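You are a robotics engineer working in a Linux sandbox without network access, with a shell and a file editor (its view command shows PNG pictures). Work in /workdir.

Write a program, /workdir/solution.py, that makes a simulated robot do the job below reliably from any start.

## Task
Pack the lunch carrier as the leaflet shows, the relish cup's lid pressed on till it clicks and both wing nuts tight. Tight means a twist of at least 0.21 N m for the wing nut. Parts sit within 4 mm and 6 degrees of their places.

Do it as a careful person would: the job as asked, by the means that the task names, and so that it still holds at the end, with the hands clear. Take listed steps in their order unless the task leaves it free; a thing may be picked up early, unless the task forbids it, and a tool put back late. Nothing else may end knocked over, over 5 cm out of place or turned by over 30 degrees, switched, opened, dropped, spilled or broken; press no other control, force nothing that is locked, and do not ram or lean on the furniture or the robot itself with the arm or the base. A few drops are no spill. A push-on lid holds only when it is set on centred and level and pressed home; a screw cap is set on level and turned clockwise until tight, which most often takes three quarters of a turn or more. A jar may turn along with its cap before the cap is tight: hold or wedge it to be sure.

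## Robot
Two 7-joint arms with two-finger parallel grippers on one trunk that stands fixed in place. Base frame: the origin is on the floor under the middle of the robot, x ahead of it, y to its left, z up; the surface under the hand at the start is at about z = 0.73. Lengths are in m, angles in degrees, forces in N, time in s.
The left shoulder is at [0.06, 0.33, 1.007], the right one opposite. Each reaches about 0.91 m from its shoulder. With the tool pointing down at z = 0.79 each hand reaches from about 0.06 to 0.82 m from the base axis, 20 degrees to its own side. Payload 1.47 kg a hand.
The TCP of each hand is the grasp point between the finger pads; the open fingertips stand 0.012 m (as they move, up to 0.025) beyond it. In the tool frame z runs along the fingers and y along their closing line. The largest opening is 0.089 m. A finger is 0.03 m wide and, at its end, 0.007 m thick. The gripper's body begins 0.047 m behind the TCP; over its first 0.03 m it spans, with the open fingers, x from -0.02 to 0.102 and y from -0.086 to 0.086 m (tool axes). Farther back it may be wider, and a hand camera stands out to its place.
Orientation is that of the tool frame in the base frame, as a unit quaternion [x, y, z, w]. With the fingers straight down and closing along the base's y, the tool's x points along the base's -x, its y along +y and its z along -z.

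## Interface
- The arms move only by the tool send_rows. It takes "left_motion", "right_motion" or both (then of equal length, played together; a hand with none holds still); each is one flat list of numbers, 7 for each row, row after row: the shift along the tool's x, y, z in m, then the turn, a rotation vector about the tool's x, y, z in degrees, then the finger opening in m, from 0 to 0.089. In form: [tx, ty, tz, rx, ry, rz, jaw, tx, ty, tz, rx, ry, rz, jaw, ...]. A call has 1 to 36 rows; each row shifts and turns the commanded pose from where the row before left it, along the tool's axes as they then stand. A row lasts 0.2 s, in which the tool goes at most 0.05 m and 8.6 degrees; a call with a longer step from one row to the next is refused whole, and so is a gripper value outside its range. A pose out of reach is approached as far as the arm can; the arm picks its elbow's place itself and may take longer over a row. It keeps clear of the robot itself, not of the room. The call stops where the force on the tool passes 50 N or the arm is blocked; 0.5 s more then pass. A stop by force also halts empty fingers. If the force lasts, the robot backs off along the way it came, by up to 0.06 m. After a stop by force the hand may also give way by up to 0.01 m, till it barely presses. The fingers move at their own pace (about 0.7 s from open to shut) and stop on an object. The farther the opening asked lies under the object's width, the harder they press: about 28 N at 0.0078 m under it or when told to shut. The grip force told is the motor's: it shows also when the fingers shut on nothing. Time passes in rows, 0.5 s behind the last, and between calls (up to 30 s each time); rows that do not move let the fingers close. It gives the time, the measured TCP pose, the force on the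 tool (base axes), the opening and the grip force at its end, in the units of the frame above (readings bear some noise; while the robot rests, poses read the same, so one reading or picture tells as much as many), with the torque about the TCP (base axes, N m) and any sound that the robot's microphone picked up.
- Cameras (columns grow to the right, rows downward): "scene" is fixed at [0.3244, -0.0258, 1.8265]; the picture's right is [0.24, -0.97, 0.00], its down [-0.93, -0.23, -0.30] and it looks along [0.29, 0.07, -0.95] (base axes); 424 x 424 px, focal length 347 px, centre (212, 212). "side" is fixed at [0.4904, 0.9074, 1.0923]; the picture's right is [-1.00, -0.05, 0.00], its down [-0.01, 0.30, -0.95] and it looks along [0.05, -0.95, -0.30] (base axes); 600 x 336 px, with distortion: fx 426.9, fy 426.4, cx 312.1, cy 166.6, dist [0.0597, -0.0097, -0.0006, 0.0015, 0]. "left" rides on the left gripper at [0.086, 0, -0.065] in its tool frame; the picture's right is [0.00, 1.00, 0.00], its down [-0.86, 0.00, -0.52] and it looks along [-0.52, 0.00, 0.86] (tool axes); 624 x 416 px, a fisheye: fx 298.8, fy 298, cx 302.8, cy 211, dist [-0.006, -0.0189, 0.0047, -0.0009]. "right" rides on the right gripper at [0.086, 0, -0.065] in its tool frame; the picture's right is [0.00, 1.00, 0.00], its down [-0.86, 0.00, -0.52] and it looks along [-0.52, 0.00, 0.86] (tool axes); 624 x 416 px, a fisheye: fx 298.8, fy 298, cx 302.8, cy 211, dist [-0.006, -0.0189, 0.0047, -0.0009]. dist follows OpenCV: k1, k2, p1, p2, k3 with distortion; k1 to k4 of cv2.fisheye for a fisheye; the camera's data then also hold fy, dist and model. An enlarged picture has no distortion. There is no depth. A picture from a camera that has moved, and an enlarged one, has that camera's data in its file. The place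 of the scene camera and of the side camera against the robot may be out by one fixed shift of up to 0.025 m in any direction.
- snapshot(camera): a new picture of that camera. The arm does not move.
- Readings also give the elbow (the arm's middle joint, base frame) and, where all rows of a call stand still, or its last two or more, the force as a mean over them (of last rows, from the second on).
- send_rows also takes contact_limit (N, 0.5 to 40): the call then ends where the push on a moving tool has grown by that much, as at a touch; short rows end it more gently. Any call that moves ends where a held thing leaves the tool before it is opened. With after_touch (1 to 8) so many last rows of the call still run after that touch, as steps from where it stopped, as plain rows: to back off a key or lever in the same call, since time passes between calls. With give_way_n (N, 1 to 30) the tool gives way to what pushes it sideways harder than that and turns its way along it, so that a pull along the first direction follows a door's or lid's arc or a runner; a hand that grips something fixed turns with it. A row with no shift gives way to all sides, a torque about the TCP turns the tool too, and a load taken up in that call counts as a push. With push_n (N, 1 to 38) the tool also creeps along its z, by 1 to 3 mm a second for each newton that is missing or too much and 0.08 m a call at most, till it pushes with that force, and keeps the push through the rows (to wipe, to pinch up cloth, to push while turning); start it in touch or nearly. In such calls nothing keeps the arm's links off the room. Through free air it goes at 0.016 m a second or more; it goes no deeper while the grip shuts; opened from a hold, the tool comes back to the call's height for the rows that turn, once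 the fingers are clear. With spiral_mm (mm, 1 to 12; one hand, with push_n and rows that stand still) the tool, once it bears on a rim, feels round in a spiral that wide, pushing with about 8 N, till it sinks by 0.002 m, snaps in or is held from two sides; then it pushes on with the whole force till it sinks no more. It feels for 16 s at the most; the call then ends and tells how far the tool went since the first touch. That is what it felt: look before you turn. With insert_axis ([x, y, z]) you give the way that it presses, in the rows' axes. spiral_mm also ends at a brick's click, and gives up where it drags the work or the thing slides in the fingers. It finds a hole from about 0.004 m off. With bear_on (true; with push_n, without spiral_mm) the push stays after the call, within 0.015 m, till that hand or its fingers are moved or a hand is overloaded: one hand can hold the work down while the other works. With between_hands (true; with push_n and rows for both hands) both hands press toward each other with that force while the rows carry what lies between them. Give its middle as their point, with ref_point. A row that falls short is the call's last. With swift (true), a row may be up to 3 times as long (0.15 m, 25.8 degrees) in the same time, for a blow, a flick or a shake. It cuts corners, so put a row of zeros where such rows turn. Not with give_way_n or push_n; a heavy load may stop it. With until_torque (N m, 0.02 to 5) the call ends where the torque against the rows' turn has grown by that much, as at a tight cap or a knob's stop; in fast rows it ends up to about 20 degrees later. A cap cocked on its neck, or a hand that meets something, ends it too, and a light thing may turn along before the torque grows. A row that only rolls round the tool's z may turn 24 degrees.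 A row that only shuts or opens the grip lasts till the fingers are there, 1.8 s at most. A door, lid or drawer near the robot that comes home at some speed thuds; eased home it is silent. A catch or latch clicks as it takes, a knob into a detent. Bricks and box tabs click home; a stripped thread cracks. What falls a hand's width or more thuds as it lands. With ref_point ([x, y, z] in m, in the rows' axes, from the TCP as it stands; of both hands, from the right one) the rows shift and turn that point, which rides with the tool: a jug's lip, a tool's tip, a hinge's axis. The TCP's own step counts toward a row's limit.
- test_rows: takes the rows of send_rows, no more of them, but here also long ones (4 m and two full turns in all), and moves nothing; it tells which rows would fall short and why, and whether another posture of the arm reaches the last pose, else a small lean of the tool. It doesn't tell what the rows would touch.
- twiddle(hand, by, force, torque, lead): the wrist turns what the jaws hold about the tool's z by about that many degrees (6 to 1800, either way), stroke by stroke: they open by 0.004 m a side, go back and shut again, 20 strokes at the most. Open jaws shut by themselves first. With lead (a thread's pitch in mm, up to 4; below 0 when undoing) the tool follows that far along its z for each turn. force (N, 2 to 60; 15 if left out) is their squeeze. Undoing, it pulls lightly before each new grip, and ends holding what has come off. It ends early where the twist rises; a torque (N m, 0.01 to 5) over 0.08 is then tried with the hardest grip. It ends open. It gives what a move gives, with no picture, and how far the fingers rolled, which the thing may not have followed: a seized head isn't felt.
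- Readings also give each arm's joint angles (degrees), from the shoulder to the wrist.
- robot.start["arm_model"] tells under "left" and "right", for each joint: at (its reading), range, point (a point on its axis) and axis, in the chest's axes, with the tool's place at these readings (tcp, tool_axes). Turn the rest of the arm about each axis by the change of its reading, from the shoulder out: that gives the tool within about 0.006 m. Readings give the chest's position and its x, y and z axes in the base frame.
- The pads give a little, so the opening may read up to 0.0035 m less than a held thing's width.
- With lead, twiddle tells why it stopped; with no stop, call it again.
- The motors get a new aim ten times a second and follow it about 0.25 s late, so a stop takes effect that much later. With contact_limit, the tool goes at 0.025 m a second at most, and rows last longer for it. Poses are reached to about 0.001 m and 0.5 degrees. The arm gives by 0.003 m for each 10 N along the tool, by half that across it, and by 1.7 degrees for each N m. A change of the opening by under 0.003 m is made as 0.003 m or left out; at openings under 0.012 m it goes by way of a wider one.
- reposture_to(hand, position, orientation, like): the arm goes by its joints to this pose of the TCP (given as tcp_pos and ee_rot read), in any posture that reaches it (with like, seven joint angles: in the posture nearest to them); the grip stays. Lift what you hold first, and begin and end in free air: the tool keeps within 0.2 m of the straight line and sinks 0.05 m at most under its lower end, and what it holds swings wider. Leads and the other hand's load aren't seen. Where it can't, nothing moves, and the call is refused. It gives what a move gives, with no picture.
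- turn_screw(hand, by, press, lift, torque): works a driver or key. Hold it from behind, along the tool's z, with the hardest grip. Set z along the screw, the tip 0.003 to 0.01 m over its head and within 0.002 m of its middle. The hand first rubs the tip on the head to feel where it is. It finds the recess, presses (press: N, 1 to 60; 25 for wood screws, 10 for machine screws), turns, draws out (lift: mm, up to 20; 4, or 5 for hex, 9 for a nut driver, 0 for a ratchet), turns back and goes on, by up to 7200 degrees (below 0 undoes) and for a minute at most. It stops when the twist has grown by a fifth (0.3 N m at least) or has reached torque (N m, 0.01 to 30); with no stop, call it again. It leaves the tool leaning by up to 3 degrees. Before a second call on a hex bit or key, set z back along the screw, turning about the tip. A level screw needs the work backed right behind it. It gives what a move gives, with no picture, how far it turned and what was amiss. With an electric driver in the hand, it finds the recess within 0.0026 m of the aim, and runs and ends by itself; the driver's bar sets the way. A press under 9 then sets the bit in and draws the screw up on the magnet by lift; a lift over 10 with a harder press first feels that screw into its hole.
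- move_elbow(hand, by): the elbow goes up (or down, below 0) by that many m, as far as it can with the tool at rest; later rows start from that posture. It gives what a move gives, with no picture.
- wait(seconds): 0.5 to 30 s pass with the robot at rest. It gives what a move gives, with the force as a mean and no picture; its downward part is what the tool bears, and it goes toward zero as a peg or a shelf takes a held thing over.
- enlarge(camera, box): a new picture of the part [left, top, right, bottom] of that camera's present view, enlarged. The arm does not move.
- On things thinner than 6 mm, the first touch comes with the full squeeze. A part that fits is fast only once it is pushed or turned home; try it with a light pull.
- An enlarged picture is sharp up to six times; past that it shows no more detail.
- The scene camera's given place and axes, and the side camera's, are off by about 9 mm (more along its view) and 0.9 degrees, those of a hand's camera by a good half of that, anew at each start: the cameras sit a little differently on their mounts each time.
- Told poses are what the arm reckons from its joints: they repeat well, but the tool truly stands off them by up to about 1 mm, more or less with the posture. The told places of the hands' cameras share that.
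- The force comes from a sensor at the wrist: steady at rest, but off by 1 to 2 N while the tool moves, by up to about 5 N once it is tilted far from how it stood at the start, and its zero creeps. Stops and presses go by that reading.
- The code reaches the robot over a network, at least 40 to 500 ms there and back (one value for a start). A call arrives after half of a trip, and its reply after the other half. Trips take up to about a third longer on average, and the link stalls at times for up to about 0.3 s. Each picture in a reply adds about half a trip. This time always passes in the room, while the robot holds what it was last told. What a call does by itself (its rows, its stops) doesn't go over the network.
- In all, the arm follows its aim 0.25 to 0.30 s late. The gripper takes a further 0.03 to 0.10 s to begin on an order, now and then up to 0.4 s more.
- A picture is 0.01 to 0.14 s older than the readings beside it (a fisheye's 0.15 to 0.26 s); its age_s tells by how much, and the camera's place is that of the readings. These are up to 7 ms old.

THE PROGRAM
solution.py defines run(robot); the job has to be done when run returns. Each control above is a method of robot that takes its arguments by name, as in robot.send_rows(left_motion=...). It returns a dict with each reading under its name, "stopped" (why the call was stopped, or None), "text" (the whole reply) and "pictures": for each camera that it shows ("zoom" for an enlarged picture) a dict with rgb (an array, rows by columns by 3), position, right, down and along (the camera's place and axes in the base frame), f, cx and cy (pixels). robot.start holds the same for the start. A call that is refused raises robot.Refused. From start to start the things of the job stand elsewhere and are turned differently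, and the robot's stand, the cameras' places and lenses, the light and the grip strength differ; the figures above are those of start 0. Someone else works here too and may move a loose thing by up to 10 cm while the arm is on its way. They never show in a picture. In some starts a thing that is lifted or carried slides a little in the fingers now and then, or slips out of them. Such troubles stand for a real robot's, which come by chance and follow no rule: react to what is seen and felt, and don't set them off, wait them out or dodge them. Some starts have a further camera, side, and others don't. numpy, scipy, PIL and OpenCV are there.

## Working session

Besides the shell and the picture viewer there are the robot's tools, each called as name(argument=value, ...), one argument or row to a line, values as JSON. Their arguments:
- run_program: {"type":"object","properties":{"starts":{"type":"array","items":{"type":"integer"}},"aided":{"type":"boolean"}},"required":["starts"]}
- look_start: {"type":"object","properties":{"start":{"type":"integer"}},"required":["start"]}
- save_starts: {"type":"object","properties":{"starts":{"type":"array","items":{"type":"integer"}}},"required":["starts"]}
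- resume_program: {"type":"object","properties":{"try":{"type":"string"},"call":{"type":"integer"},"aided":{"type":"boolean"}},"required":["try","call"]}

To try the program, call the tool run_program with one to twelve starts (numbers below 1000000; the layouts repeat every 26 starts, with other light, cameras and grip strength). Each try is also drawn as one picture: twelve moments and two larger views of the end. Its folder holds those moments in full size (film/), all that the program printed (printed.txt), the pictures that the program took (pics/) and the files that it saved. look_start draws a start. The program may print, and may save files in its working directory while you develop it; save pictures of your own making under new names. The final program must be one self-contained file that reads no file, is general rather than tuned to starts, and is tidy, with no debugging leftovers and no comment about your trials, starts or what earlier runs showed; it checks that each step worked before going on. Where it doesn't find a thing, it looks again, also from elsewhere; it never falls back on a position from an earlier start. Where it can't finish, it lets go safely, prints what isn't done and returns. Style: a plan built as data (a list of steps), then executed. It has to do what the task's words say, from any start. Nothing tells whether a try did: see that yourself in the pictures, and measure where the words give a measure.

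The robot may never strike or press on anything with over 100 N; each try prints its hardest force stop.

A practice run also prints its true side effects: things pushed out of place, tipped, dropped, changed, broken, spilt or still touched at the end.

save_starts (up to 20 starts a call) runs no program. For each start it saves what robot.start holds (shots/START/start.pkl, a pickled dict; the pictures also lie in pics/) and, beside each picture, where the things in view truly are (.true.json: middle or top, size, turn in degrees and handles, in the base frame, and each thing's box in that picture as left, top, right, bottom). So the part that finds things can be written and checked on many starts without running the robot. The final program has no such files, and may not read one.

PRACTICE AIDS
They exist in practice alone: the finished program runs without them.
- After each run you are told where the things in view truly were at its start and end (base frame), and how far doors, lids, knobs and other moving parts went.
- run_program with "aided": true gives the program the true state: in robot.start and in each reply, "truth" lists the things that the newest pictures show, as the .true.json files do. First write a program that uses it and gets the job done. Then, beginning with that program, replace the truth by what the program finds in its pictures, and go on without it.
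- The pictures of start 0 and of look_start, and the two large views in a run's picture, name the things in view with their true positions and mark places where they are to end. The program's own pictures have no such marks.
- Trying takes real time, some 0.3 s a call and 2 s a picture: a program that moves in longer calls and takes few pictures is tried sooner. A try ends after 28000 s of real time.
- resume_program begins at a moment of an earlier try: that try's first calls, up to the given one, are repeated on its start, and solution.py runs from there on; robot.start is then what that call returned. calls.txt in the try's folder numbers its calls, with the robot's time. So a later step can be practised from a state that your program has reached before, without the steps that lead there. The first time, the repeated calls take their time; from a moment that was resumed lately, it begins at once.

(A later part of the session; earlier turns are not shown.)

```bash
cd /workdir; cat src/40_hand.py src/45_grips.py
```

```text
# ---------------------------------------------------------------- the arms

DOWN = turn(Y, 180)
UPPER_ARM, FOREARM, WRIST_BACK, WRIST_OFFSET = 0.298, 0.351, 0.247, 0.076
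LONGEST, ROLL_RANGE = 0.638, 150
HAND_SKIN = np.vstack([solid.skin(0.03) for solid in BODY_SOLIDS + CAMERA_SOLIDS])


class Trouble(Exception):
    """Something did not go as it should."""


class OutOfReach(Trouble):
    """No grip takes a part from where it is to where it should go."""


class Hand:
    """One arm with its gripper and camera. Poses are those of the TCP, as that camera's data reckon them."""

    def __init__(self, robot, side):
        self.robot, self.side, self.state = robot, side, robot.start
        model = robot.start["arm_model"][side]
        self.shoulder = np.add(robot.start["chest position"], model["point"][0])
        self.wrist_sense = np.sign(np.dot(model["axis"][6], model["tool_axes"][2]))
        self.outward = np.sign(self.shoulder[1])
        self.bias, self.mount, self.jaw = np.eye(4), CAMERA_MOUNT, WIDE_OPEN
        self.aim, self.rested = self.told, False
        self.load, self.hold, self.grip = None, None, None
        self.heard = []
        self.blank = View(robot.start["pictures"][side], CAMERA_MOUNT, WIDE_OPEN)

    def order(self, control, **arguments):
        self.state = control(**arguments)
        self.heard += re.findall("heard: (.*)", self.state["text"])

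    def read(self, name):
        return np.array(self.state[f"{self.side}_{name}"])

    @property
    def told(self):
        return pose(self.read("tcp_pos"), Rotation.from_quat(self.read("ee_rot")).as_matrix())

    @property
    def pose(self):
        return self.bias @ self.told

    @property
    def grips_something(self):
        return self.read("opening") > 1.2 * MM and self.read("grasp_force") > 2

    # What the arm can reach, reckoned with its elbow up.

    def arm(self, place, along):
        """For a TCP and a tool axis: the distance from shoulder to wrist, the forearm's direction, the elbow."""
        flange = place - WRIST_BACK * along - self.shoulder
        forearm = unit(flange)
        for _ in range(3):
            wrist = flange - WRIST_OFFSET * unit(forearm - along * (forearm @ along))
            length, across = np.linalg.norm(wrist), np.cross(Z, wrist)
            bend = np.degrees(np.arccos(min(1, (length ** 2 + FOREARM ** 2 - UPPER_ARM ** 2) / (2 * length * FOREARM))))
            forearm = rot(across, bend + 12.7) @ unit(wrist)
        return length, forearm, self.shoulder + wrist - FOREARM * rot(across, -12.7) @ forearm

    def roll(self, T):
        """The angle of the wrist's last joint at a pose."""
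        forearm = self.arm(T[:3, 3], T[:3, 2])[1]
        return np.degrees(np.arctan2(-forearm @ T[:3, 1], forearm @ T[:3, 0]))

    def posed(self, place, along, roll):
        forearm = self.arm(place, along)[1]
        x = rot(along, roll) @ unit(forearm - along * (forearm @ along))
        return pose(place, np.c_[x, np.cross(along, x), along])

    def strain(self, T):
        """0 for an easy pose, growing toward the arm's limits, and infinite beyond them."""
        along = T[:3, 2]
        length, forearm, _ = self.arm(T[:3, 3], along)
        bend, roll = angle_between(forearm, along), abs(self.roll(T))
        swivel = angle_between(np.cross(forearm, along), np.cross(forearm, -Z))
        ahead = (T[:3, 3] - WRIST_BACK * along)[0]
        if not (0.3 < length < LONGEST and 25 < bend < 135 and roll < ROLL_RANGE and swivel < 140 and ahead > 0.26):
            return np.inf
        return (max(0, length - 0.6) / 0.04 + max(0, 50 - bend) / 20 + max(0, swivel - 90) / 30
                + max(0, 0.36 - ahead) / 0.08 + 0.5 * (roll / ROLL_RANGE) ** 4)

    def bones(self, T):
        """Points along the arm, from the elbow to the gripper's body."""
        elbow, flange = self.arm(T[:3, 3], T[:3, 2])[2], T[:3, 3] - WRIST_BACK * T[:3, 2]
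        return np.vstack([np.linspace(elbow, flange, 8), np.linspace(flange, T[:3, 3] - 0.1 * T[:3, 2], 4)])

    def drawn_in(self, T):
        """The pose, drawn toward the shoulder as far as it takes to reach it."""
        while self.arm(T[:3, 3], T[:3, 2])[0] > LONGEST - 0.004:
            T = shifted(T, 0.003 * unit(flat(self.shoulder - T[:3, 3])))
        return T

    def raised(self, T, ceiling):
        """A pose over T at which the hand and its load are above the ceiling."""
        points = np.vstack([HAND_SKIN, grid([-0.016, 0.016], [-0.05, 0.05], [0.025])]
                           + ([carry(self.hold, self.load.skin)] if self.load else []))
        return self.drawn_in(shifted(T, max(0, ceiling - carry(T, points)[:, 2].min()) * Z))

    # Moving.

    def send(self, poses, **options):
        """Plays one row for each pose; False if the robot stopped on the way."""
        rows, self.rested = [], False
        for T in poses:
            T = inv(self.bias) @ T
            step, self.aim = untwist(inv(self.aim) @ T), T
            rows.append([*step[:3], *np.degrees(step[3:]), self.jaw])
        for first in range(0, len(rows), 36):
            motion = {f"{self.side}_motion": np.ravel(rows[first:first + 36]).tolist()}
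            self.order(self.robot.send_rows, **motion, **options)
            if self.state["stopped"]:
                self.aim = self.told
                return False
        return True

    def way(self, goals, stride):
        """Poses from the present aim through the goals, easing in and out, with the wrist kept off its stop."""
        poses, A = [], self.bias @ self.aim
        joint = self.wrist_sense * self.read("joint angles")[6]
        roll = joint + wrap(self.roll(A) - joint)
        for B in goals:
            distance, angle = gap(A, B)
            end = self.roll(B) if angle > 20 else roll + wrap(self.roll(B) - roll)
            for count in itertools.count(1 + int(max(distance / stride, angle / 6, abs(end - roll) / 6))):
                shares = np.linspace(0, 1, count + 1)[1:]
                shares -= 0.1 * np.sin(2 * np.pi * shares) * (count > 3)
                leg = [self.posed(A[:3, 3] + s * (B[:3, 3] - A[:3, 3]), unit(A[:3, 2] + s * (B[:3, 2] - A[:3, 2])),
                                  roll + s * (end - roll)) for s in shares]
                if all(np.less(gap(P, Q), (0.048, 8.4)).all() for P, Q in zip([A] + leg, leg)):
                    break
            poses, A, roll = poses + leg, B, end
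        return poses

    def go(self, *goals, stride=0.028):
        if not self.send(self.way(goals, stride)):
            raise Trouble(f"the {self.side} arm was stopped: {self.state['stopped']}")
        if gap(self.told, self.aim)[0] > 0.008:
            self.rest()
            if gap(self.told, self.aim)[0] > 0.005:
                self.aim = self.told

    def feel(self, goal, limit, stride=2 * MM):
        """Goes to a pose unless the hand or its load touches something first; True if it got there."""
        return self.send(self.way([goal], stride), contact_limit=limit)

    def line_up(self, goal, tolerance):
        """Comes down to a pose, making up for the friction in the joints; gives the pose that it had to ask for."""
        asked, marks = goal, carry(self.hold, self.load.marks) if self.load else np.zeros((1, 3))
        for _ in range(5):
            self.go(shifted(asked, 6 * MM * Z), asked, stride=4 * MM)
            self.rest()
            if np.linalg.norm((carry(goal, marks) - carry(self.pose, marks))[:, :2], axis=1).max() < tolerance:
                break
            asked = asked @ blend(np.eye(4), inv(self.pose) @ goal, 0.7)
        return asked

    def bear_on(self, surface, force, until=lambda: False):
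        """Comes down on what is at about that pose and presses it with a force, pushing it to neither side."""
        self.rest()
        zero = self.read("force")
        if self.feel(shifted(surface, -0.006 * Z), 3, stride=1 * MM):
            raise Trouble(f"the {self.side} hand finds nothing to press on")
        for _ in range(30):
            felt = self.read("force") - zero
            if felt[2] > force or until():
                return
            if self.pose[2, 3] < surface[2, 3] - 0.008:
                break
            self.send([shifted(self.bias @ self.aim, np.r_[0.5 * felt[:2], -2] * MM)])
        raise Trouble(f"what the {self.side} hand presses on gives way")

    def roll_by(self, degrees, step, **options):
        """Turns the fingers about their own axis, clockwise if they point down."""
        start = self.bias @ self.aim
        angles = np.linspace(0, degrees, 1 + int(np.ceil(abs(degrees) / step)))[1:]
        return self.send([start @ turn(Z, a) for a in angles], **options)

    def set_jaw(self, opening):
        self.jaw = float(np.clip(opening, 0, WIDE_OPEN))
        self.send([self.bias @ self.aim])

    def close(self, grip):
        self.grip = grip
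        self.set_jaw(grip.shut)
        if self.read("grasp_force") < 10:
            self.set_jaw(grip.shut - 3.2 * MM)

    def lift_elbow(self):
        low = self.arm(self.pose[:3, 3], self.pose[:3, 2])[2][2] - self.read("elbow")[2]
        if low > 0.025:
            self.order(self.robot.move_elbow, hand=self.side, by=float(low))
            self.rested = False

    def rest(self):
        for _ in range(6):
            if self.rested:
                break
            before = self.told
            self.order(self.robot.wait, seconds=0.5)
            self.rested = np.less(gap(before, self.told), (0.3 * MM, 0.15)).all()

    # Looking.

    def view(self, picture):
        view = View(picture, self.mount, float(self.read("opening")))
        self.bias = view.tool @ inv(self.told)
        view.screens = [(self.load, view.tool @ self.hold)] if self.load else []
        return view

    def wide(self):
        self.rest()
        return self.view(self.robot.snapshot(camera=self.side)["pictures"][self.side])

    def zoom(self, box):
        self.rest()
        return self.view(self.robot.enlarge(camera=self.side, box=[int(v) for v in box])["pictures"]["zoom"])

    def lens(self, T):
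        """What the camera would take in with the tool at T."""
        lens = self.blank
        lens.tool, lens.camera, lens.opening = T, T @ self.mount, float(self.read("opening"))
        lens.screens = [(self.load, T @ self.hold)] if self.load else []
        return lens

    def sees(self, T, points, screens):
        lens = self.lens(T)
        lens.screens += screens
        return lens.clear(points) & lens.inside(lens.project(points), 40)

    def look(self, points, margin=0.006):
        """An enlarged picture of the points and what is round them."""
        self.rest()
        lens = self.lens(self.pose)
        seen = carry(inv(lens.camera), points)
        slopes = np.clip(seen[:, :2] / np.maximum(seen[:, 2:], 0.01), (-1.4, -0.85), (1.4, 0.85))
        half = max(0.17, np.ptp(slopes, axis=0).max() / 2 + margin / max(0.05, seen[:, 2].mean()))
        square = (slopes.min(0) + slopes.max(0)) / 2 + half * grid(SIDES, SIDES)
        corners = np.sort(lens.project(carry(lens.camera, np.c_[square, np.ones(4)])), axis=0)
        return self.zoom([*np.clip(corners[1], 0, lens.size - 40), *np.clip(corners[2], 40, lens.size)])


# ---------------------------------------------------------------- ways to hold the parts

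@dataclass(eq=False)
class Grip:
    """The tool's pose in a part's axes, the openings to come with and to hold by, and how unwelcome it is.
    In a grounded grip the fingers go on down till they touch what the part lies on."""

    at: np.ndarray
    opening: float
    shut: float
    cost: float
    grounded: bool


def tool_at(tip, yaw, lean=0, roll=0):
    """Fingers down at tip (mm), closing along y turned by yaw. A lean above 0 tips them so that the camera rises;
    a roll lifts one finger."""
    return level(np.array(tip) * MM, yaw) @ DOWN @ turn(Y, lean) @ turn(X, roll)


def grip(tool, width, spare, squeeze, cost=0.0, depth=0.0, grounded=False):
    """A grip with the fingertips depth beyond the pose tool, on something of that width (all in mm)."""
    at = tool @ pose((0, 0, depth * MM - fingertip(width * MM)))
    return Grip(at, (width + 2 * spare) * MM, max(0, width - squeeze) * MM, cost, grounded)


def wall_grips(at):
    return [grip(tool_at(rot(Z, side + off) @ (54, 0, 29), side + off + flip, lean), 4, 9, 10, abs(off) / 30 + abs(lean) / 20)
            for side, off, flip, lean in grid((90, 270), (0, -15, 15, -30, 30), (-90, 90), (0, -8, 8))]


def round_grips(height, width, spare, squeeze):
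    return lambda at: [grip(tool_at(rot(Z, yaw) @ (aside, 0, height + 0.27 * abs(lean)), yaw, lean), width, spare, squeeze,
                            abs(lean) / 20 + abs(aside) / 8)
                       for yaw, lean, aside in grid(range(0, 360, 20), (0, -8, 8, -16, 16), (0, -10, 10))]


def wood_grips(at):
    return [grip(tool_at((0, 0, 72), yaw, lean, roll), 14.8, 10, 10, (abs(lean) + abs(roll)) / 20, depth=20)
            for yaw, lean, roll in grid((0, 180), (0, -10, 10, -20, 20), (0, -10, 10, -20, 20))]


def from_above(at, tools, *sizes, **options):
    """Grips on a fallen part in those of some tool poses that point steeply down, and that leave the part's top
    free of the gripper and its camera."""
    slants = [angle_between(at[:3, :3] @ T[:3, 2], -Z) for T in tools]
    return [grip(T, *sizes, slant / 30, **options) for T, slant in zip(tools, slants)
            if slant < 30 and T[2, 2] > 0.12 * T[2, 0] + 0.11]


def rim_grips(part, width, heights):
    """Grips across a round part that lies upside down or on its side, with the fingertips at these two heights."""
    tools = [turn(Z, spin) @ inv(rests[0]) @ tool_at((0, 0, height + 0.27 * abs(lean)), yaw, lean)
             for rests, height in zip(part.fallen, heights)
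             for spin, yaw, lean in grid(range(0, 360, 12), (90, 270), span(24, 8))]
    return lambda at: from_above(at, tools, width, 4, 3)


def hoop_grips(at):
    """Grips across the hoop of a handle that lies on its side."""
    tools = [tool_at((0, 0, 56), yaw, lean) for yaw, lean in grid((90, 270), span(120, 7.5))]
    return from_above(at, tools, 66, 9, 10, depth=3, grounded=True)


def face_grips(at):
    """Grips on the flat of an upright nut's wings."""
    return [grip(tool_at((0, 0, 10.5), yaw), 3.8, 6, 4) for yaw in (0, 180)]


def fingertip_presses(height):
    return lambda at: [grip(tool_at((0, 0, height), yaw), 0, 0, 0) for yaw in range(0, 360, 20)]


def leaning_presses():
    """Tool poses in which the shut fingers lean in from the side and touch the pan lid beside its knob."""
    tips = np.vstack([solid.skin() for solid in finger_solids(0) if solid.high[2] > 0.01])
    poses = [turn(Z, around) @ pose(0.04 * X) @ turn(Z, aside) @ turn(Y, lean) @ grip(tool_at(0 * Z, spin), 0, 0, 0).at
             for around, aside, lean, spin in grid(range(0, 360, 15), span(50, 25), (55, 68), (0, 90, 180, 270))]
    return [shifted(T, (8 * MM - carry(T, tips)[:, 2].min()) * Z) for T in poses]


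def wing_grips(at):
    """Grips across a nut's wing tips, however it lies, with the fingertips just clear of what it lies on."""
    up, grips = at[2, :3], []
    floor = (NUTS[0].skin @ up).min() + 1 * MM
    corners = np.vstack([grid((-15.8, 15.8), (-23, 23), [0]), grid((-15.8, 15.8), (-28, 28), [-0.9])]) * MM
    wing_ends = [grid([16 * side], (-1.9, 1.9), (10, 14)) * MM for side in SIDES]
    for yaw, lean, roll, aside in grid((90, 270), span(112.5, 7.5), span(18, 6), (-8, 0, 8)):
        tool = tool_at((0, 0, 12), yaw, lean, roll) @ pose((aside * MM, 0, 0))
        steep = -tool[:3, 2] @ up
        if steep > 0.86:
            depth = min(7 * MM, ((carry(tool, corners) @ up).min() - floor) / steep)
            bite = (depth - max(carry(inv(tool), end)[:, 2].min() for end in wing_ends)) / MM
            if bite > 0.5:
                cost = max(0, 4 - bite) + (roll / 18) ** 2 + 6 * (1 - steep) + abs(aside) / 80
                grips.append(grip(tool, 32, 5, 8, cost, depth / MM, grounded=True))
    return grips


def end_grips(at):
    """Grips on a lying nut from its foot to its wing tops."""
    middle, yaw = carry(at, 9.4 * MM * Z) / MM, np.degrees(np.arctan2(at[1, 2], at[0, 2])) + 90
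    floor = carry(at, NUTS[0].skin)[:, 2].min() / MM + 1
    return [grip(inv(at) @ tool_at((*middle[:2], floor + 0.28 * abs(lean)), yaw + flip, lean), 18.7, 6, 8,
                 abs(lean) / 10, grounded=True) for flip, lean in grid((0, 180), span(24, 6))]


FALLEN_GRIPS = {CUP: rim_grips(CUP, 46, (6, 16)), CUP_LID: rim_grips(CUP_LID, 53, (2.5, 19)), HANDLE: hoop_grips}
```

```bash
cd /workdir; cat src/50_job.py
```

```text
# ---------------------------------------------------------------- the job

LOOSE_PARTS = [FRAME, *PANS, HANDLE, PAN_LID, CUP, CUP_LID]
LID_TOP = 165  # mm from the foot of the frame to the top of the pan lid
NUT_ENTRY = 4.6  # mm that a nut slips over the rod's tip before its thread takes
SEATED = 2.3 * MM
AROUND = list(0.8 * MM * np.array([0 * X, X, -X, Y, -Y, 0 * X]))
WING_OPENING, LAST_ROLL, FINAL_TURN = 0.016, 140, 70
TIGHT = 0.38  # N m, with a margin for the wrist sensor and the friction of the thread
SURVEY_SPOTS = [(0.62, 0.29), (0.62, 0.08), (0.62, 0.48), (0.52, 0.18), (0.52, 0.40), (0.68, 0.20)]


def hands_apart(A, B):
    """The least distance between two grippers."""
    points = carry(inv(A) @ B, HAND_SKIN)
    return min(solid.distance(points).min() for solid in BODY_SOLIDS + CAMERA_SOLIDS)


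def crowding(hand, T, other, U):
    """0 if two arms keep well apart at these poses, and infinite if they would meet."""
    apart = np.linalg.norm(hand.bones(T)[:, None] - other.bones(U), axis=2).min()
    return max(0, 0.22 - apart) / 0.03 if apart > 0.14 else np.inf


def backed_off(T):
    return shifted(T, 0.006 * Z - 0.08 * T[:3, 2])


def sits(part, T, seat):
    """Whether a part at the pose T is on its seat."""
    off = inv(seat) @ T
    turned = len(part.marks) > 1 and abs(wrap(yaw_of(off), 180)) > 4
    return bool(np.linalg.norm(off[:2, 3]) < 3 * MM and abs(off[2, 3]) < 4 * MM and tilt_of(off) < 4 and not turned)


class Job:
    """places holds the pose of each part that is known, homes the pose in which each last lay on the table.
    packed lists the parts that ride on the frame; aimed is the part on its way there, with its seat on the frame.
    tried lists the tool poses that were used on each part, so that another try goes another way."""

    def __init__(self, robot):
        self.robot = robot
        self.hands = [Hand(robot, "left"), Hand(robot, "right")]
        self.places, self.homes, self.aimed = {}, {}, None
        self.found, self.packed, self.snug, self.fastened = [], [], [], []
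        self.out, self.tried = [], []

    # Moving about.

    @property
    def ceiling(self):
        return TABLE_Z + (0.255 if HANDLE in self.packed else 0.222)

    def move(self, hand, goal):
        if hand not in self.out:
            self.out.append(hand)
        hand.go(hand.raised(hand.pose, self.ceiling), hand.raised(goal, self.ceiling))
        hand.lift_elbow()
        hand.go(goal)

    def travel(self, hand, goal):
        """Moves one hand, with the other out of the way."""
        for other in [h for h in self.out if h is not hand]:
            self.park(other)
        self.move(hand, goal)

    def park(self, hand):
        self.move(hand, hand.posed(np.array([0.42, 0.48 * hand.outward, 1.03]), -Z, 0))
        self.out.remove(hand)

    def obstacles(self, without=()):
        return np.vstack([np.zeros((0, 3))] + [carry(T, part.skin) for part, T in self.places.items()
                                               if part not in without])

    def cramp(self, T, opening, obstacles, back=Z, margin=2 * MM):
        """How tight a fit it is for the hand to come to T from the direction back."""
        near = obstacles[np.linalg.norm(obstacles[:, :2] - T[:2, 3], axis=1) < 0.2]
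        points = carry(inv(T), np.vstack([near - h * back for h in (0, 0.015, 0.04, 0.08)] + [[(9, 9, 9)]]))
        points = points[points[:, 2] < max(0.05, points[:, 2].min() + MM)]
        skin = carry(T, HAND_SKIN)
        room = min([s.distance(points).min() for s in finger_solids(opening) + BODY_SOLIDS + CAMERA_SOLIDS]
                   + [skin[:, 2].min() - BOARD_Z - 0.005])
        overreach = max(0, skin[:, 0].max() - max(0.8, T[0, 3] + 0.04)) / 0.015
        return np.inf if room < margin else max(0, 1 - room / 0.02) ** 2 * 4 + overreach

    def easiest(self, hand, poses, opening, obstacles, rise, least=np.inf):
        """Of some tool poses, each to be reached from that much higher, the easiest: (effort, its index)."""
        strains, best = [max(hand.strain(T), hand.strain(shifted(T, rise * Z))) for T in poses], None
        for k in np.argsort(strains):
            if strains[k] < least and (effort := strains[k] + self.cramp(poses[k], opening, obstacles)) < least:
                least, best = effort, k
        return (np.inf, None) if best is None else (least, best)

    def choose(self, part, grips, goals, rise):
        """The hand and the grip that take the part to one of the goals with least effort, and that goal's index."""
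        at, obstacles = self.locate(part), self.obstacles(without=[part])
        options, least, choice = grips(at), np.inf, None
        for g in options:
            g.cost += sum(p is part and gap(T, at @ g.at)[1] < 12 for p, T in self.tried)
        options = [(g.cost + hand.strain(at @ g.at), hand, g) for g in options for hand in self.hands]
        for cost, hand, g in sorted(options, key=lambda option: option[0]):
            if cost < least:
                cost = g.cost + self.easiest(hand, [at @ g.at], g.opening, obstacles, 0.03, least - g.cost)[0]
            if cost < least:
                more, k = self.easiest(hand, [goal @ g.at for goal in goals], g.opening, obstacles, rise, least - cost)
                if k is not None:
                    least, choice = cost + more, (hand, g, k)
        if choice is None:
            raise OutOfReach(f"there is no free way to take the {part.name}")
        return choice

    # Looking.

    def calibrate(self, hand):
        for y in (0.32, 0.2, 0.42, 0.26):
            hand.jaw = 0.05
            self.travel(hand, hand.posed(np.array([0.52, y * hand.outward, 1.0]), -Z, 0))
            mount, quality = find_mount([hand.zoom([180, 190, 430, 416])])
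            if quality > 0.8:
                hand.mount = mount
                return
        raise Trouble(f"the {hand.side} camera does not show its fingers clearly")

    def overlook(self, hand, place):
        """A wide picture, nearly straight down, with the TCP at that place."""
        hand.jaw = WIDE_OPEN
        self.travel(hand, pose(place, rot(Y, -20) @ rot(X, 180)))
        return hand.wide()

    def seek(self, hand, view, part, z):
        """Searches a wide picture for a part at about the height z, and looks closer at what is small or may have
        fallen over: (match, pose)."""
        view.screens = [(other, T) for other, T in self.places.items() if other in self.packed + NUTS]
        if part in NUTS:
            fits = (nut_near(part, blob, self.look(hand, [blob], 0.03)) for blob in brass_blobs(view, z)[:5])
            return next((fit for fit in fits if fit[0] > 0.55), NO_FIT)
        if not (part.fallen and part in self.homes):
            return spot(part, view, z)
        most, best = 0, NO_FIT
        for rests in [[UPRIGHT]] + part.fallen:
            score, T = spot(part, view, z, rests)
            if score > 0.4:
                close = self.look(hand, carry(T, part.skin), 0.02)
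                score, T = rest_near(part, T, close, z, rests)
                if score > 0.55 and right_colour(part, T, close):
                    evidence = (score - 0.45) * len(seen_outline(part, T, close))
                    most, best = (evidence, (score, T)) if evidence > most else (most, best)
        return best

    def survey(self, hand, where, parts):
        """Looks over the table from one place for those of the parts that are not known."""
        view = self.overlook(hand, (where[0], 0.03 + where[1] * hand.outward, 1.0))
        for part in [p for p in parts if p not in self.places]:
            score, T = self.seek(hand, view, part, TABLE_Z if part is FRAME else BOARD_Z)
            if (score > (0.45 if part is FRAME else 0.55) and abs(T[1, 3] - view.eye[1]) < 0.36
                    and all(np.linalg.norm((T - other)[:2, 3]) > 0.02 for other in self.places.values())):
                self.places[part] = T

    def locate(self, part):
        for where in SURVEY_SPOTS:
            for hand in sorted(self.hands, key=lambda h: h not in self.out):
                if part not in self.places:
                    self.survey(hand, where, NUTS if part in NUTS else LOOSE_PARTS)
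        if part not in self.places:
            raise Trouble(f"the {part.name} is nowhere to be seen")
        return self.places[part]

    @property
    def screens(self):
        return [(part, self.places[part]) for part in self.packed]

    def look(self, hand, points, margin=0.006):
        view = hand.look(points, margin)
        view.screens += self.screens
        return view

    def measure(self, hand, part, guess, reach, swing=0):
        """Fits a part from close by, within reach (mm) of a guess: (match, pose)."""
        view = self.look(hand, carry(guess, part.skin), reach * MM)
        fit = near_fit(part, guess, view, reach, swing)
        return near_fit(part, guess, view, reach, 90) if fit[0] < 0.55 and part in NUTS else fit

    def sight(self, hand, part, reach):
        score, T = self.measure(hand, part, self.places[part], reach)
        if score < 0.55:
            raise Trouble(f"the {part.name} is no longer where it was")
        self.places[part] = T
        return T

    def check_hold(self, hand):
        view = self.look(hand, carry(hand.pose @ hand.hold, hand.load.skin), 0.01)
        score, T = hold_fit(hand.load, view.tool @ hand.hold, view)
        if score < 0.55 or not hand.grips_something:
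            raise Trouble(f"the {hand.load.name} is not in the fingers as it was")
        hand.hold = inv(view.tool) @ T

    def vantage(self, hand, point, like):
        """A pose above everything, turned much as like is, from which the camera looks steeply down on a point."""
        options, around = [], point + 0.01 * grid(SIDES, SIDES, (-1, 0))
        for yaw, ahead, aside in grid((0, -30, 30, -60, 60, -100, 100, -140, 140, 180), (0.062, 0.1), (0, -0.045, 0.045)):
            T = pose(like[:3, 3], rot(Z, yaw) @ like[:3, :3])
            T = hand.raised(shifted(T, flat(point - carry(T, (ahead, aside, 0)))), self.ceiling)
            if hand.sees(T, around, self.screens).all():
                slant = np.linalg.norm(unit(hand.lens(T).eye - point)[:2])
                options.append((hand.strain(T) / 3 + 2 * slant + abs(yaw) / 90, len(options), T))
        if not options or not np.isfinite(min(options)[0]):
            raise Trouble(f"the {hand.side} hand finds no place to look from")
        return min(options)[2]

    def sight_rod(self, hand, side, reach):
        tip = rod_tip(self.places[FRAME], side)
        view = self.look(hand, carry(tip, [(0, 0, 0), (0, 0, -0.02)]), (reach + 6) * MM)
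        score, T = rod_near(tip, view, reach)
        if score < 0.38:
            raise Trouble("a rod is not where it was")
        return side, view.eye, T[:3, 3]

    def side_of(self, nut):
        return np.sign(carry(inv(self.places[FRAME]), self.places[nut][:3, 3])[0])

    def move_carrier(self, frame):
        by = frame @ inv(self.places[FRAME])
        for part in [FRAME] + self.packed:
            self.places[part] = by @ self.places[part]
            if part in NUTS:
                self.places[part][:2, 3] = rod_tip(frame, self.side_of(part))[:2, 3]

    def follow(self, top, seen):
        """Moves the carrier as a whole so that a part at its top is where it was seen."""
        was = self.places[top]
        yaw = wrap(yaw_of(seen) - yaw_of(was), 180) if top.period else 0
        self.move_carrier(level(flat(seen[:3, 3]), yaw) @ pose(-flat(was[:3, 3])) @ self.places[FRAME])

    def find_carrier(self):
        """Finds the carrier by its widest part in view, and measures it by the part that was last threaded on."""
        hand = self.out[0]
        for ahead, aside in ((0, 0), (0, 0.08), (0, -0.08), (0.07, 0), (-0.07, 0)):
            x, y = self.places[FRAME][:2, 3]
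            view = self.overlook(hand, (x - 0.05 + ahead, y + aside, 1.04))
            if self.check_landing(hand, view):
                return
            top = [part for part in [FRAME] + self.packed if part in [FRAME, *PANS, HANDLE]][-1]
            mark = PAN_LID if PAN_LID in self.packed else top
            for score, seen in (near_fit(mark, self.places[mark], view, 8), spot(mark, view, self.places[mark][2, 3])):
                if score > (0.35 if mark is top else 0.6):
                    before = dict(self.places)
                    self.follow(mark, seen)
                    score, seen = self.measure(hand, top, self.places[top], 4, swing=0 if mark is top else 90)
                    if score > 0.5:
                        return self.follow(top, seen)
                    self.places = before
        raise Trouble("the carrier is nowhere to be seen")

    def check_landing(self, hand, view):
        """Looks on the carrier for a part that got lost on its way there."""
        if not self.aimed or self.aimed[0] in self.places:
            return False
        part, seat = self.aimed[0], self.places[FRAME] @ self.aimed[1]
        top = min(seat[2, 3] + 8 * MM, self.places[FRAME][2, 3] + LID_TOP * MM)
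        score, T = self.seek(hand, view, part, top) if part.fallen else NO_FIT
        if T is None:
            score, T = self.measure(hand, part, seat, 5 if part in NUTS else 24)
        if score > 0.55:
            self.places[part] = T
            if sits(part, T, seat):
                self.pack(part)
        return score > 0.55

    def fit_frame(self, sightings):
        frame, miss = frame_from(self.places[FRAME], sightings)
        if miss > 0.8 * MM:
            raise Trouble("the rods do not stand where they should")
        self.move_carrier(frame)

    def find_rods(self, hand, over, known=False):
        """Measures the frame by its rod tips, with the hand turned much as at the pose over, and gives the side of
        the rod nearer to the camera. If the frame is known, it is enough that this rod is still in its place."""
        tips = {side: rod_tip(self.places[FRAME], side)[:3, 3] for side in SIDES}
        sides, sightings = sorted(SIDES, key=lambda side: -carry(inv(over), tips[side])[0]), []
        for side in sides:
            self.travel(hand, self.vantage(hand, tips[side], over))
            sightings.append(self.sight_rod(hand, side, 7))
            if known and np.linalg.norm(sightings[0][2] - tips[sides[0]]) < 1 * MM:
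                return side
        self.fit_frame(sightings)
        return sides[0]

    # Handling.

    def holder(self, part):
        """The hand that carries a part on its way to the carrier, if any."""
        carrying = [hand for hand in self.hands if hand.load is part and hand.grips_something]
        return carrying[0] if carrying and self.aimed and self.aimed[0] is part else None

    def pick(self, part, grips, goals, rise):
        """Takes up a part so that it can go to one of the goals; gives the hand."""
        for height, reach in ((0.09, 12), (0.03, 4)):
            hand, g, _ = self.choose(part, grips, goals, rise)
< truncated lines 301-403 >
...(asked, -beyond * Z), limit, stride)
            if (hand.pose - tool(0))[2, 3] > SEATED:
                with contextlib.suppress(Trouble):
                    self.check_hold(hand)
            if (rise := (hand.pose - tool(0))[2, 3]) < SEATED:
                break
        return rise

    def let_go(self, hand):
        """Opens the fingers and draws them off the part."""
        self.places[hand.load], hand.load = hand.pose @ hand.hold, None
        hand.set_jaw(hand.grip.opening)
        hand.go(hand.drawn_in(shifted(hand.pose, 0.04 * Z)), stride=0.012)

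    def put_down(self, hand, place):
        """Sets what a hand holds down on the table or a board, at about that pose."""
        self.travel(hand, hand.drawn_in(shifted(place @ inv(hand.hold), 0.06 * Z)))
        with contextlib.suppress(Trouble):
            self.check_hold(hand)
        hand.go(hand.drawn_in(shifted(place @ inv(hand.hold), 0.04 * Z)))
        hand.feel(shifted(place @ inv(hand.hold), -0.015 * Z), 3, stride=3 * MM)
        self.let_go(hand)

    def set_aside(self, part, grips):
        """Moves a part, turned as it is, to a free place where a pan stood."""
        others, at, self.aimed = self.obstacles(without=[part]), self.places[part], None
        points = carry(at, part.skin)
        foot = np.r_[points.mean(0)[:2], points[:, 2].min()]
        places = [np.r_[self.homes[pan][:2, 3], BOARD_Z] for pan in PANS]
        goals = [shifted(at, place - foot) for place in places if np.hypot(*(others - place)[:, :2].T).min() > 0.04]
        goal = goals[self.choose(part, grips, goals, 0.04)[2]]
        hand = self.pick(part, grips, [goal], 0.04)
        self.check_hold(hand)
        self.put_down(hand, goal)

    def check_seat(self, hand, part, seat):
        if not sits(part, self.sight(hand, part, 3), seat):
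            raise Trouble(f"the {part.name} does not sit as it should")
        self.pack(part)

    def pack(self, part):
        self.places[part], self.aimed = levelled(self.places[part]), None
        self.packed.append(part)

    def free_hands(self):
        """Takes the hands off the work, putting back whatever they still carry."""
        for hand in self.out[::-1]:
            hand.rest()
            hand.aim = hand.told
            if hand.load and hand.grips_something:
                self.lift_clear(hand)
                self.put_down(hand, self.homes[hand.load])
            elif hand.pose[2, 3] < self.ceiling or tilt_of(hand.pose) < 150:
                if hand.grips_something:
                    hand.set_jaw(hand.read("opening") + 0.012)
                hand.load = None
                hand.go(hand.drawn_in(backed_off(hand.pose)), stride=8 * MM)
            hand.load = None

    def retire(self):
        self.free_hands()
        for hand in self.out[::-1]:
            self.park(hand)

    # The steps.

    def take_stock(self, frame):
        """With the hands free, looks anew for the loose parts and the carrier."""
        self.free_hands()
        self.places = {part: T for part, T in self.places.items() if part in [frame] + self.packed}
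        for hand in self.hands:
            if hand.mount is CAMERA_MOUNT:
                self.calibrate(hand)
            self.survey(hand, SURVEY_SPOTS[0], LOOSE_PARTS)
        self.locate(frame)
        self.find_carrier()
        self.found.append(frame)

    def thread_on(self, part, grips, height):
        """Lowers a part over both rods till its foot is that high (mm) on the frame."""
        seats = [level(height * MM * Z, yaw) for yaw in (0, 180)]
        entry = (ROD_TOP - height) * MM - part.marks[0, 2]

        def tool(rise):
            return shifted(self.places[FRAME] @ seats[k], rise * Z) @ inv(hand.hold)

        goals, afresh = [self.places[FRAME] @ seat for seat in seats], not (self.holder(part) or self.has_fallen(part))
        if afresh:
            hand, g, k = self.choose(part, grips, goals, entry + 0.025)
            self.find_rods(hand, shifted(goals[k], entry * Z) @ g.at)
        hand, k = self.fetch(part, grips, goals, entry + 0.025)
        near = self.find_rods(hand, tool(entry), known=afresh)
        self.travel(hand, hand.raised(tool(entry), self.ceiling))
        self.check_hold(hand)
        if not hand.feel(tool(entry + 0.011), 5, stride=5 * MM):
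            raise Trouble(f"the {part.name} met something over the rods")
        asked = hand.line_up(tool(entry + 0.005), 0.7 * MM)
        if not hand.feel(shifted(asked, -0.017 * Z), 3, stride=1 * MM):
            raise Trouble(f"the {part.name} does not go over the rods")
        self.sight_rod(hand, near, 2)
        if self.lower(hand, tool, shifted(asked, -(entry + 0.005) * Z), [0 * X] * 2, 5, 4 * MM) > 8 * MM:
            raise Trouble(f"the {part.name} sticks on the rods")
        self.let_go(hand)
        self.check_seat(hand, part, self.places[FRAME] @ seats[k])

    def set_on(self, part, grips, support, height):
        """Sets a round part on the middle of another, with its foot that much (mm) higher than the other's."""
        def seat():
            return level(self.places[support][:3, 3] + height * MM * Z, 20 * k)

        def tool(rise):
            return shifted(seat(), rise * Z) @ inv(hand.hold)

        goals = [level(self.places[support][:3, 3] + height * MM * Z, yaw) for yaw in range(0, 360, 20)]
        hand, k = self.fetch(part, grips, goals, 0.04)
        self.travel(hand, hand.drawn_in(tool(0.07)))
        self.sight(hand, support, 8)
        hand.go(tool(0.04), tool(0.025))
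        self.check_hold(hand)
        self.sight(hand, support, 2)
        asked = hand.line_up(tool(0.012), 0.5 * MM)
        if self.lower(hand, tool, shifted(asked, -0.012 * Z), AROUND, 3, 1 * MM) > 2 * SEATED:
            raise Trouble(f"the {part.name} does not go down to its seat")
        self.let_go(hand)
        self.check_seat(hand, part, seat())

    def press_home(self, lid):
        """Presses on the middle of a lid till it is heard to click."""
        hand, g, _ = self.choose(lid, fingertip_presses(11.1), [self.places[lid]], 0.03)

        def tool(rise):
            return shifted(levelled(self.places[lid]), rise * Z) @ g.at

        def clicked():
            return any(word in sound for h in self.hands for sound in h.heard for word in ("snap", "click"))

        hand.jaw, self.aimed = 0, (lid, inv(self.places[FRAME]) @ self.places[lid])
        self.packed.remove(lid)
        self.travel(hand, tool(0.04))
        self.sight(hand, lid, 4)
        hand.line_up(tool(0.005), 1 * MM)
        hand.bear_on(tool(0), 40, until=clicked)
        hand.go(tool(0.04), stride=8 * MM)
        if not clicked():
            raise Trouble(f"the {lid.name} does not click")
        self.check_seat(hand, lid, self.places[lid])
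        self.fastened.append(lid)

    def two_views(self, hand, tip, near):
        """Two poses close to the pose near from which the camera sees a rod's tip from different sides."""
        obstacles, around, options = self.obstacles(), tip + 3 * MM * grid(SIDES, SIDES, (-2, 1)), []
        for shift in grid(span(0.03, 0.015), span(0.03, 0.015), (0, 0.015, 0.03, 0.045)):
            T = shifted(near, shift)
            if hand.sees(T, around, self.screens).all():
                effort = hand.strain(T) + self.cramp(T, hand.grip.opening, obstacles) + shift[2] / 0.045
                effort += sum(part is ROD and gap(T, P)[0] < 0.012 for part, P in self.tried)
                options.append((T, hand.lens(T).eye - tip, effort))
        pairs = [(a[2] + b[2] + 60 / (1 + angle_between(a[1], b[1])), a[0], b[0])
                 for a, b in itertools.combinations(options, 2)]
        effort, *poses = min(pairs, key=lambda pair: pair[0], default=[np.inf])
        if not np.isfinite(effort):
            raise Trouble(f"the {hand.side} hand finds no place to look from")
        return poses

    def start_nut(self, nut):
        """Sets a nut on a free rod, so deep that the thread keeps it."""
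        taken = [self.side_of(other) for other in NUTS if other in self.packed]
        seats = [level(np.array([side * ROD_X, 0, ROD_TOP - NUT_ENTRY]) * MM, yaw)
                 for side in SIDES if side not in taken for yaw in range(0, 360, 15)]

        def tool(rise):
            return shifted(self.places[FRAME] @ seats[k], rise * Z) @ inv(hand.hold)

        goals = [self.places[FRAME] @ seat for seat in seats]
        try:
            hand, k = self.fetch(nut, wing_grips, goals, 0.03)
        except OutOfReach:
            self.set_aside(nut, end_grips)
            hand, k = self.fetch(nut, wing_grips, goals, 0.03)
        side, sightings = np.sign(seats[k][0, 3]), []
        self.travel(hand, hand.raised(tool(0.03), self.ceiling))
        for T in self.two_views(hand, rod_tip(self.places[FRAME], side)[:3, 3], tool(0.025)):
            if not (hand.feel(shifted(T, 0.01 * Z), 6, stride=5 * MM) and hand.feel(T, 6, stride=5 * MM)):
                raise Trouble(f"the {hand.side} hand met something beside the rod")
            self.tried.append((ROD, T))
            sightings.append(self.sight_rod(hand, side, 5))
        self.fit_frame(sightings)
        hand.go(tool(0.025), stride=8 * MM)
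        self.check_hold(hand)
        asked = hand.line_up(tool(0.009), 0.4 * MM)
        if self.lower(hand, tool, shifted(asked, -0.009 * Z), AROUND, 3, 1 * MM, beyond=2 * MM) > SEATED:
            raise Trouble(f"the {nut.name} does not slip over the rod's tip")
        self.let_go(hand)
        self.check_seat(hand, nut, self.places[FRAME] @ seats[k])

    def wing_poses(self, hand, nut):
        """The poses in which a hand holds a nut on its rod with room to turn it, the most room first."""
        at = levelled(self.places[nut])
        poses = [at @ g.at for g in face_grips(at)]
        return sorted([T for T in poses if -LAST_ROLL <= hand.roll(T) < LAST_ROLL - FINAL_TURN], key=hand.roll)

    def take_wings(self, hand, nut, like):
        """From just over a nut on its rod, measures it and closes the fingers on its wings."""
        at = levelled(self.sight(hand, nut, 5))
        T = min([at @ g.at for g in face_grips(at)], key=lambda T: gap(T, like)[1])
        asked = hand.line_up(shifted(T, 0.011 * Z), 0.9 * MM)
        if not hand.feel(shifted(asked, -0.011 * Z), 5):
            raise Trouble(f"the fingers met something on their way round the {nut.name}")
        hand.set_jaw(0)
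        if not 2 * MM < hand.read("opening") < 7 * MM:
            raise Trouble(f"the fingers do not lie on the wings of the {nut.name}")
        return inv(hand.pose) @ at

    def leave_wings(self, hand, nut, hold):
        self.places[nut] = hand.pose @ hold
        hand.set_jaw(WING_OPENING)
        hand.go(shifted(hand.pose, 0.02 * Z), stride=8 * MM)

    def run_down(self, nut):
        """Spins a nut down, half a turn at a time, till it meets the handle."""
        hand = min(self.hands, key=lambda h: h.strain(h.posed(self.places[nut][:3, 3] + 0.055 * Z, -Z, 0)))
        hand.jaw = WING_OPENING
        self.travel(hand, shifted(self.wing_poses(hand, nut)[0], 0.02 * Z))
        strokes = []
        while len(strokes) < 20 and strokes.count(False) < 3:
            hold = self.take_wings(hand, nut, hand.pose)
            strokes.append(hand.roll_by(min(180, LAST_ROLL - hand.roll(hand.pose)), 10, until_torque=0.13))
            self.leave_wings(hand, nut, hold)
            if not strokes[-1] and (self.places[nut] - self.places[FRAME])[2, 3] < (ROD_TOP - NUT_ENTRY - 2.5) * MM:
                self.snug.append(nut)
                return self.find_carrier()
            hand.roll_by(hand.roll(self.wing_poses(hand, nut)[0]) - hand.roll(hand.pose), 20)
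        raise Trouble(f"the {nut.name} does not come down on the handle")

    def pair_for(self, nut):
        """The hand that turns a nut and its pose; the other hand and a pose in which it bears on the pan lid."""
        lid = level(self.places[PAN_LID][:3, 3], yaw_of(self.places[FRAME]))
        presses, options = [lid @ T for T in leaning_presses()], []
        obstacles = self.obstacles(without=[PAN_LID, RED, CUP, CUP_LID])
        for turner, holder in itertools.permutations(self.hands):
            strains = [holder.strain(T) + holder.strain(backed_off(T)) for T in presses]
            for turning in self.wing_poses(turner, nut):
                options += [(turner.strain(turning) + strain / 2, turner, turning, holder, T)
                            for strain, T in zip(strains, presses)]
        least, choice = np.inf, None
        for effort, turner, turning, holder, T in sorted(options, key=lambda option: option[0]):
            if effort < least:
                effort += crowding(turner, turning, holder, T)
            if effort < least:
                room = min(hands_apart(turning @ turn(Z, a), T) for a in (0, FINAL_TURN / 2, FINAL_TURN))
                effort += max(0, 0.05 - room) / 0.015 if room > 0.02 else np.inf
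            for rise in (0.006, 0):
                if effort < least:
                    effort += self.cramp(shifted(T, rise * Z), 0, obstacles, -T[:3, 2], 7 * MM) / 2
            if effort < least:
                least, choice = effort, (turner, turning, holder, T)
        if choice is None:
            raise Trouble(f"the hands find no room to turn the {nut.name} and hold the carrier")
        return choice

    def held_stroke(self, nut):
        """Turns a nut on, with the other hand holding the carrier down, as far as there is room; True once tight.
        If it goes on by much, the other nut may have come slack and no longer counts as tight."""
        turner, turning, holder, press = self.pair_for(nut)
        turner.jaw, holder.jaw = WING_OPENING, 0
        self.travel(turner, shifted(turning, 0.02 * Z))
        self.sight(turner, nut, 5)
        self.move(holder, backed_off(press))
        if not holder.feel(shifted(press, 0.006 * Z), 5, stride=5 * MM):
            raise Trouble(f"the {holder.side} hand met something over the pan lid")
        holder.bear_on(press, 14)
        turner.rest()
        zero, twists = turner.read("wrist_torque")[2], [0, 0]
        hold = self.take_wings(turner, nut, turning)
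        while (min(twists[-2:]) < TIGHT and turner.roll(turner.pose) < LAST_ROLL
               and hands_apart(turner.pose @ turn(Z, 4), press) > 0.015):
            turner.roll_by(4, 2)
            twists.append(turner.read("wrist_torque")[2] - zero)
        if gap(turning, turner.pose)[1] > 30:
            self.fastened = [part for part in self.fastened if part not in NUTS]
        self.leave_wings(turner, nut, hold)
        holder.go(shifted(press, 0.006 * Z), backed_off(press), stride=8 * MM)
        self.park(holder)
        return min(twists[-2:]) >= TIGHT

    def tighten(self, nut):
        for _ in range(5):
            tight = self.held_stroke(nut)
            self.find_carrier()
            if tight:
                return self.fastened.append(nut)
        raise Trouble(f"the {nut.name} turns on without getting tight")
```

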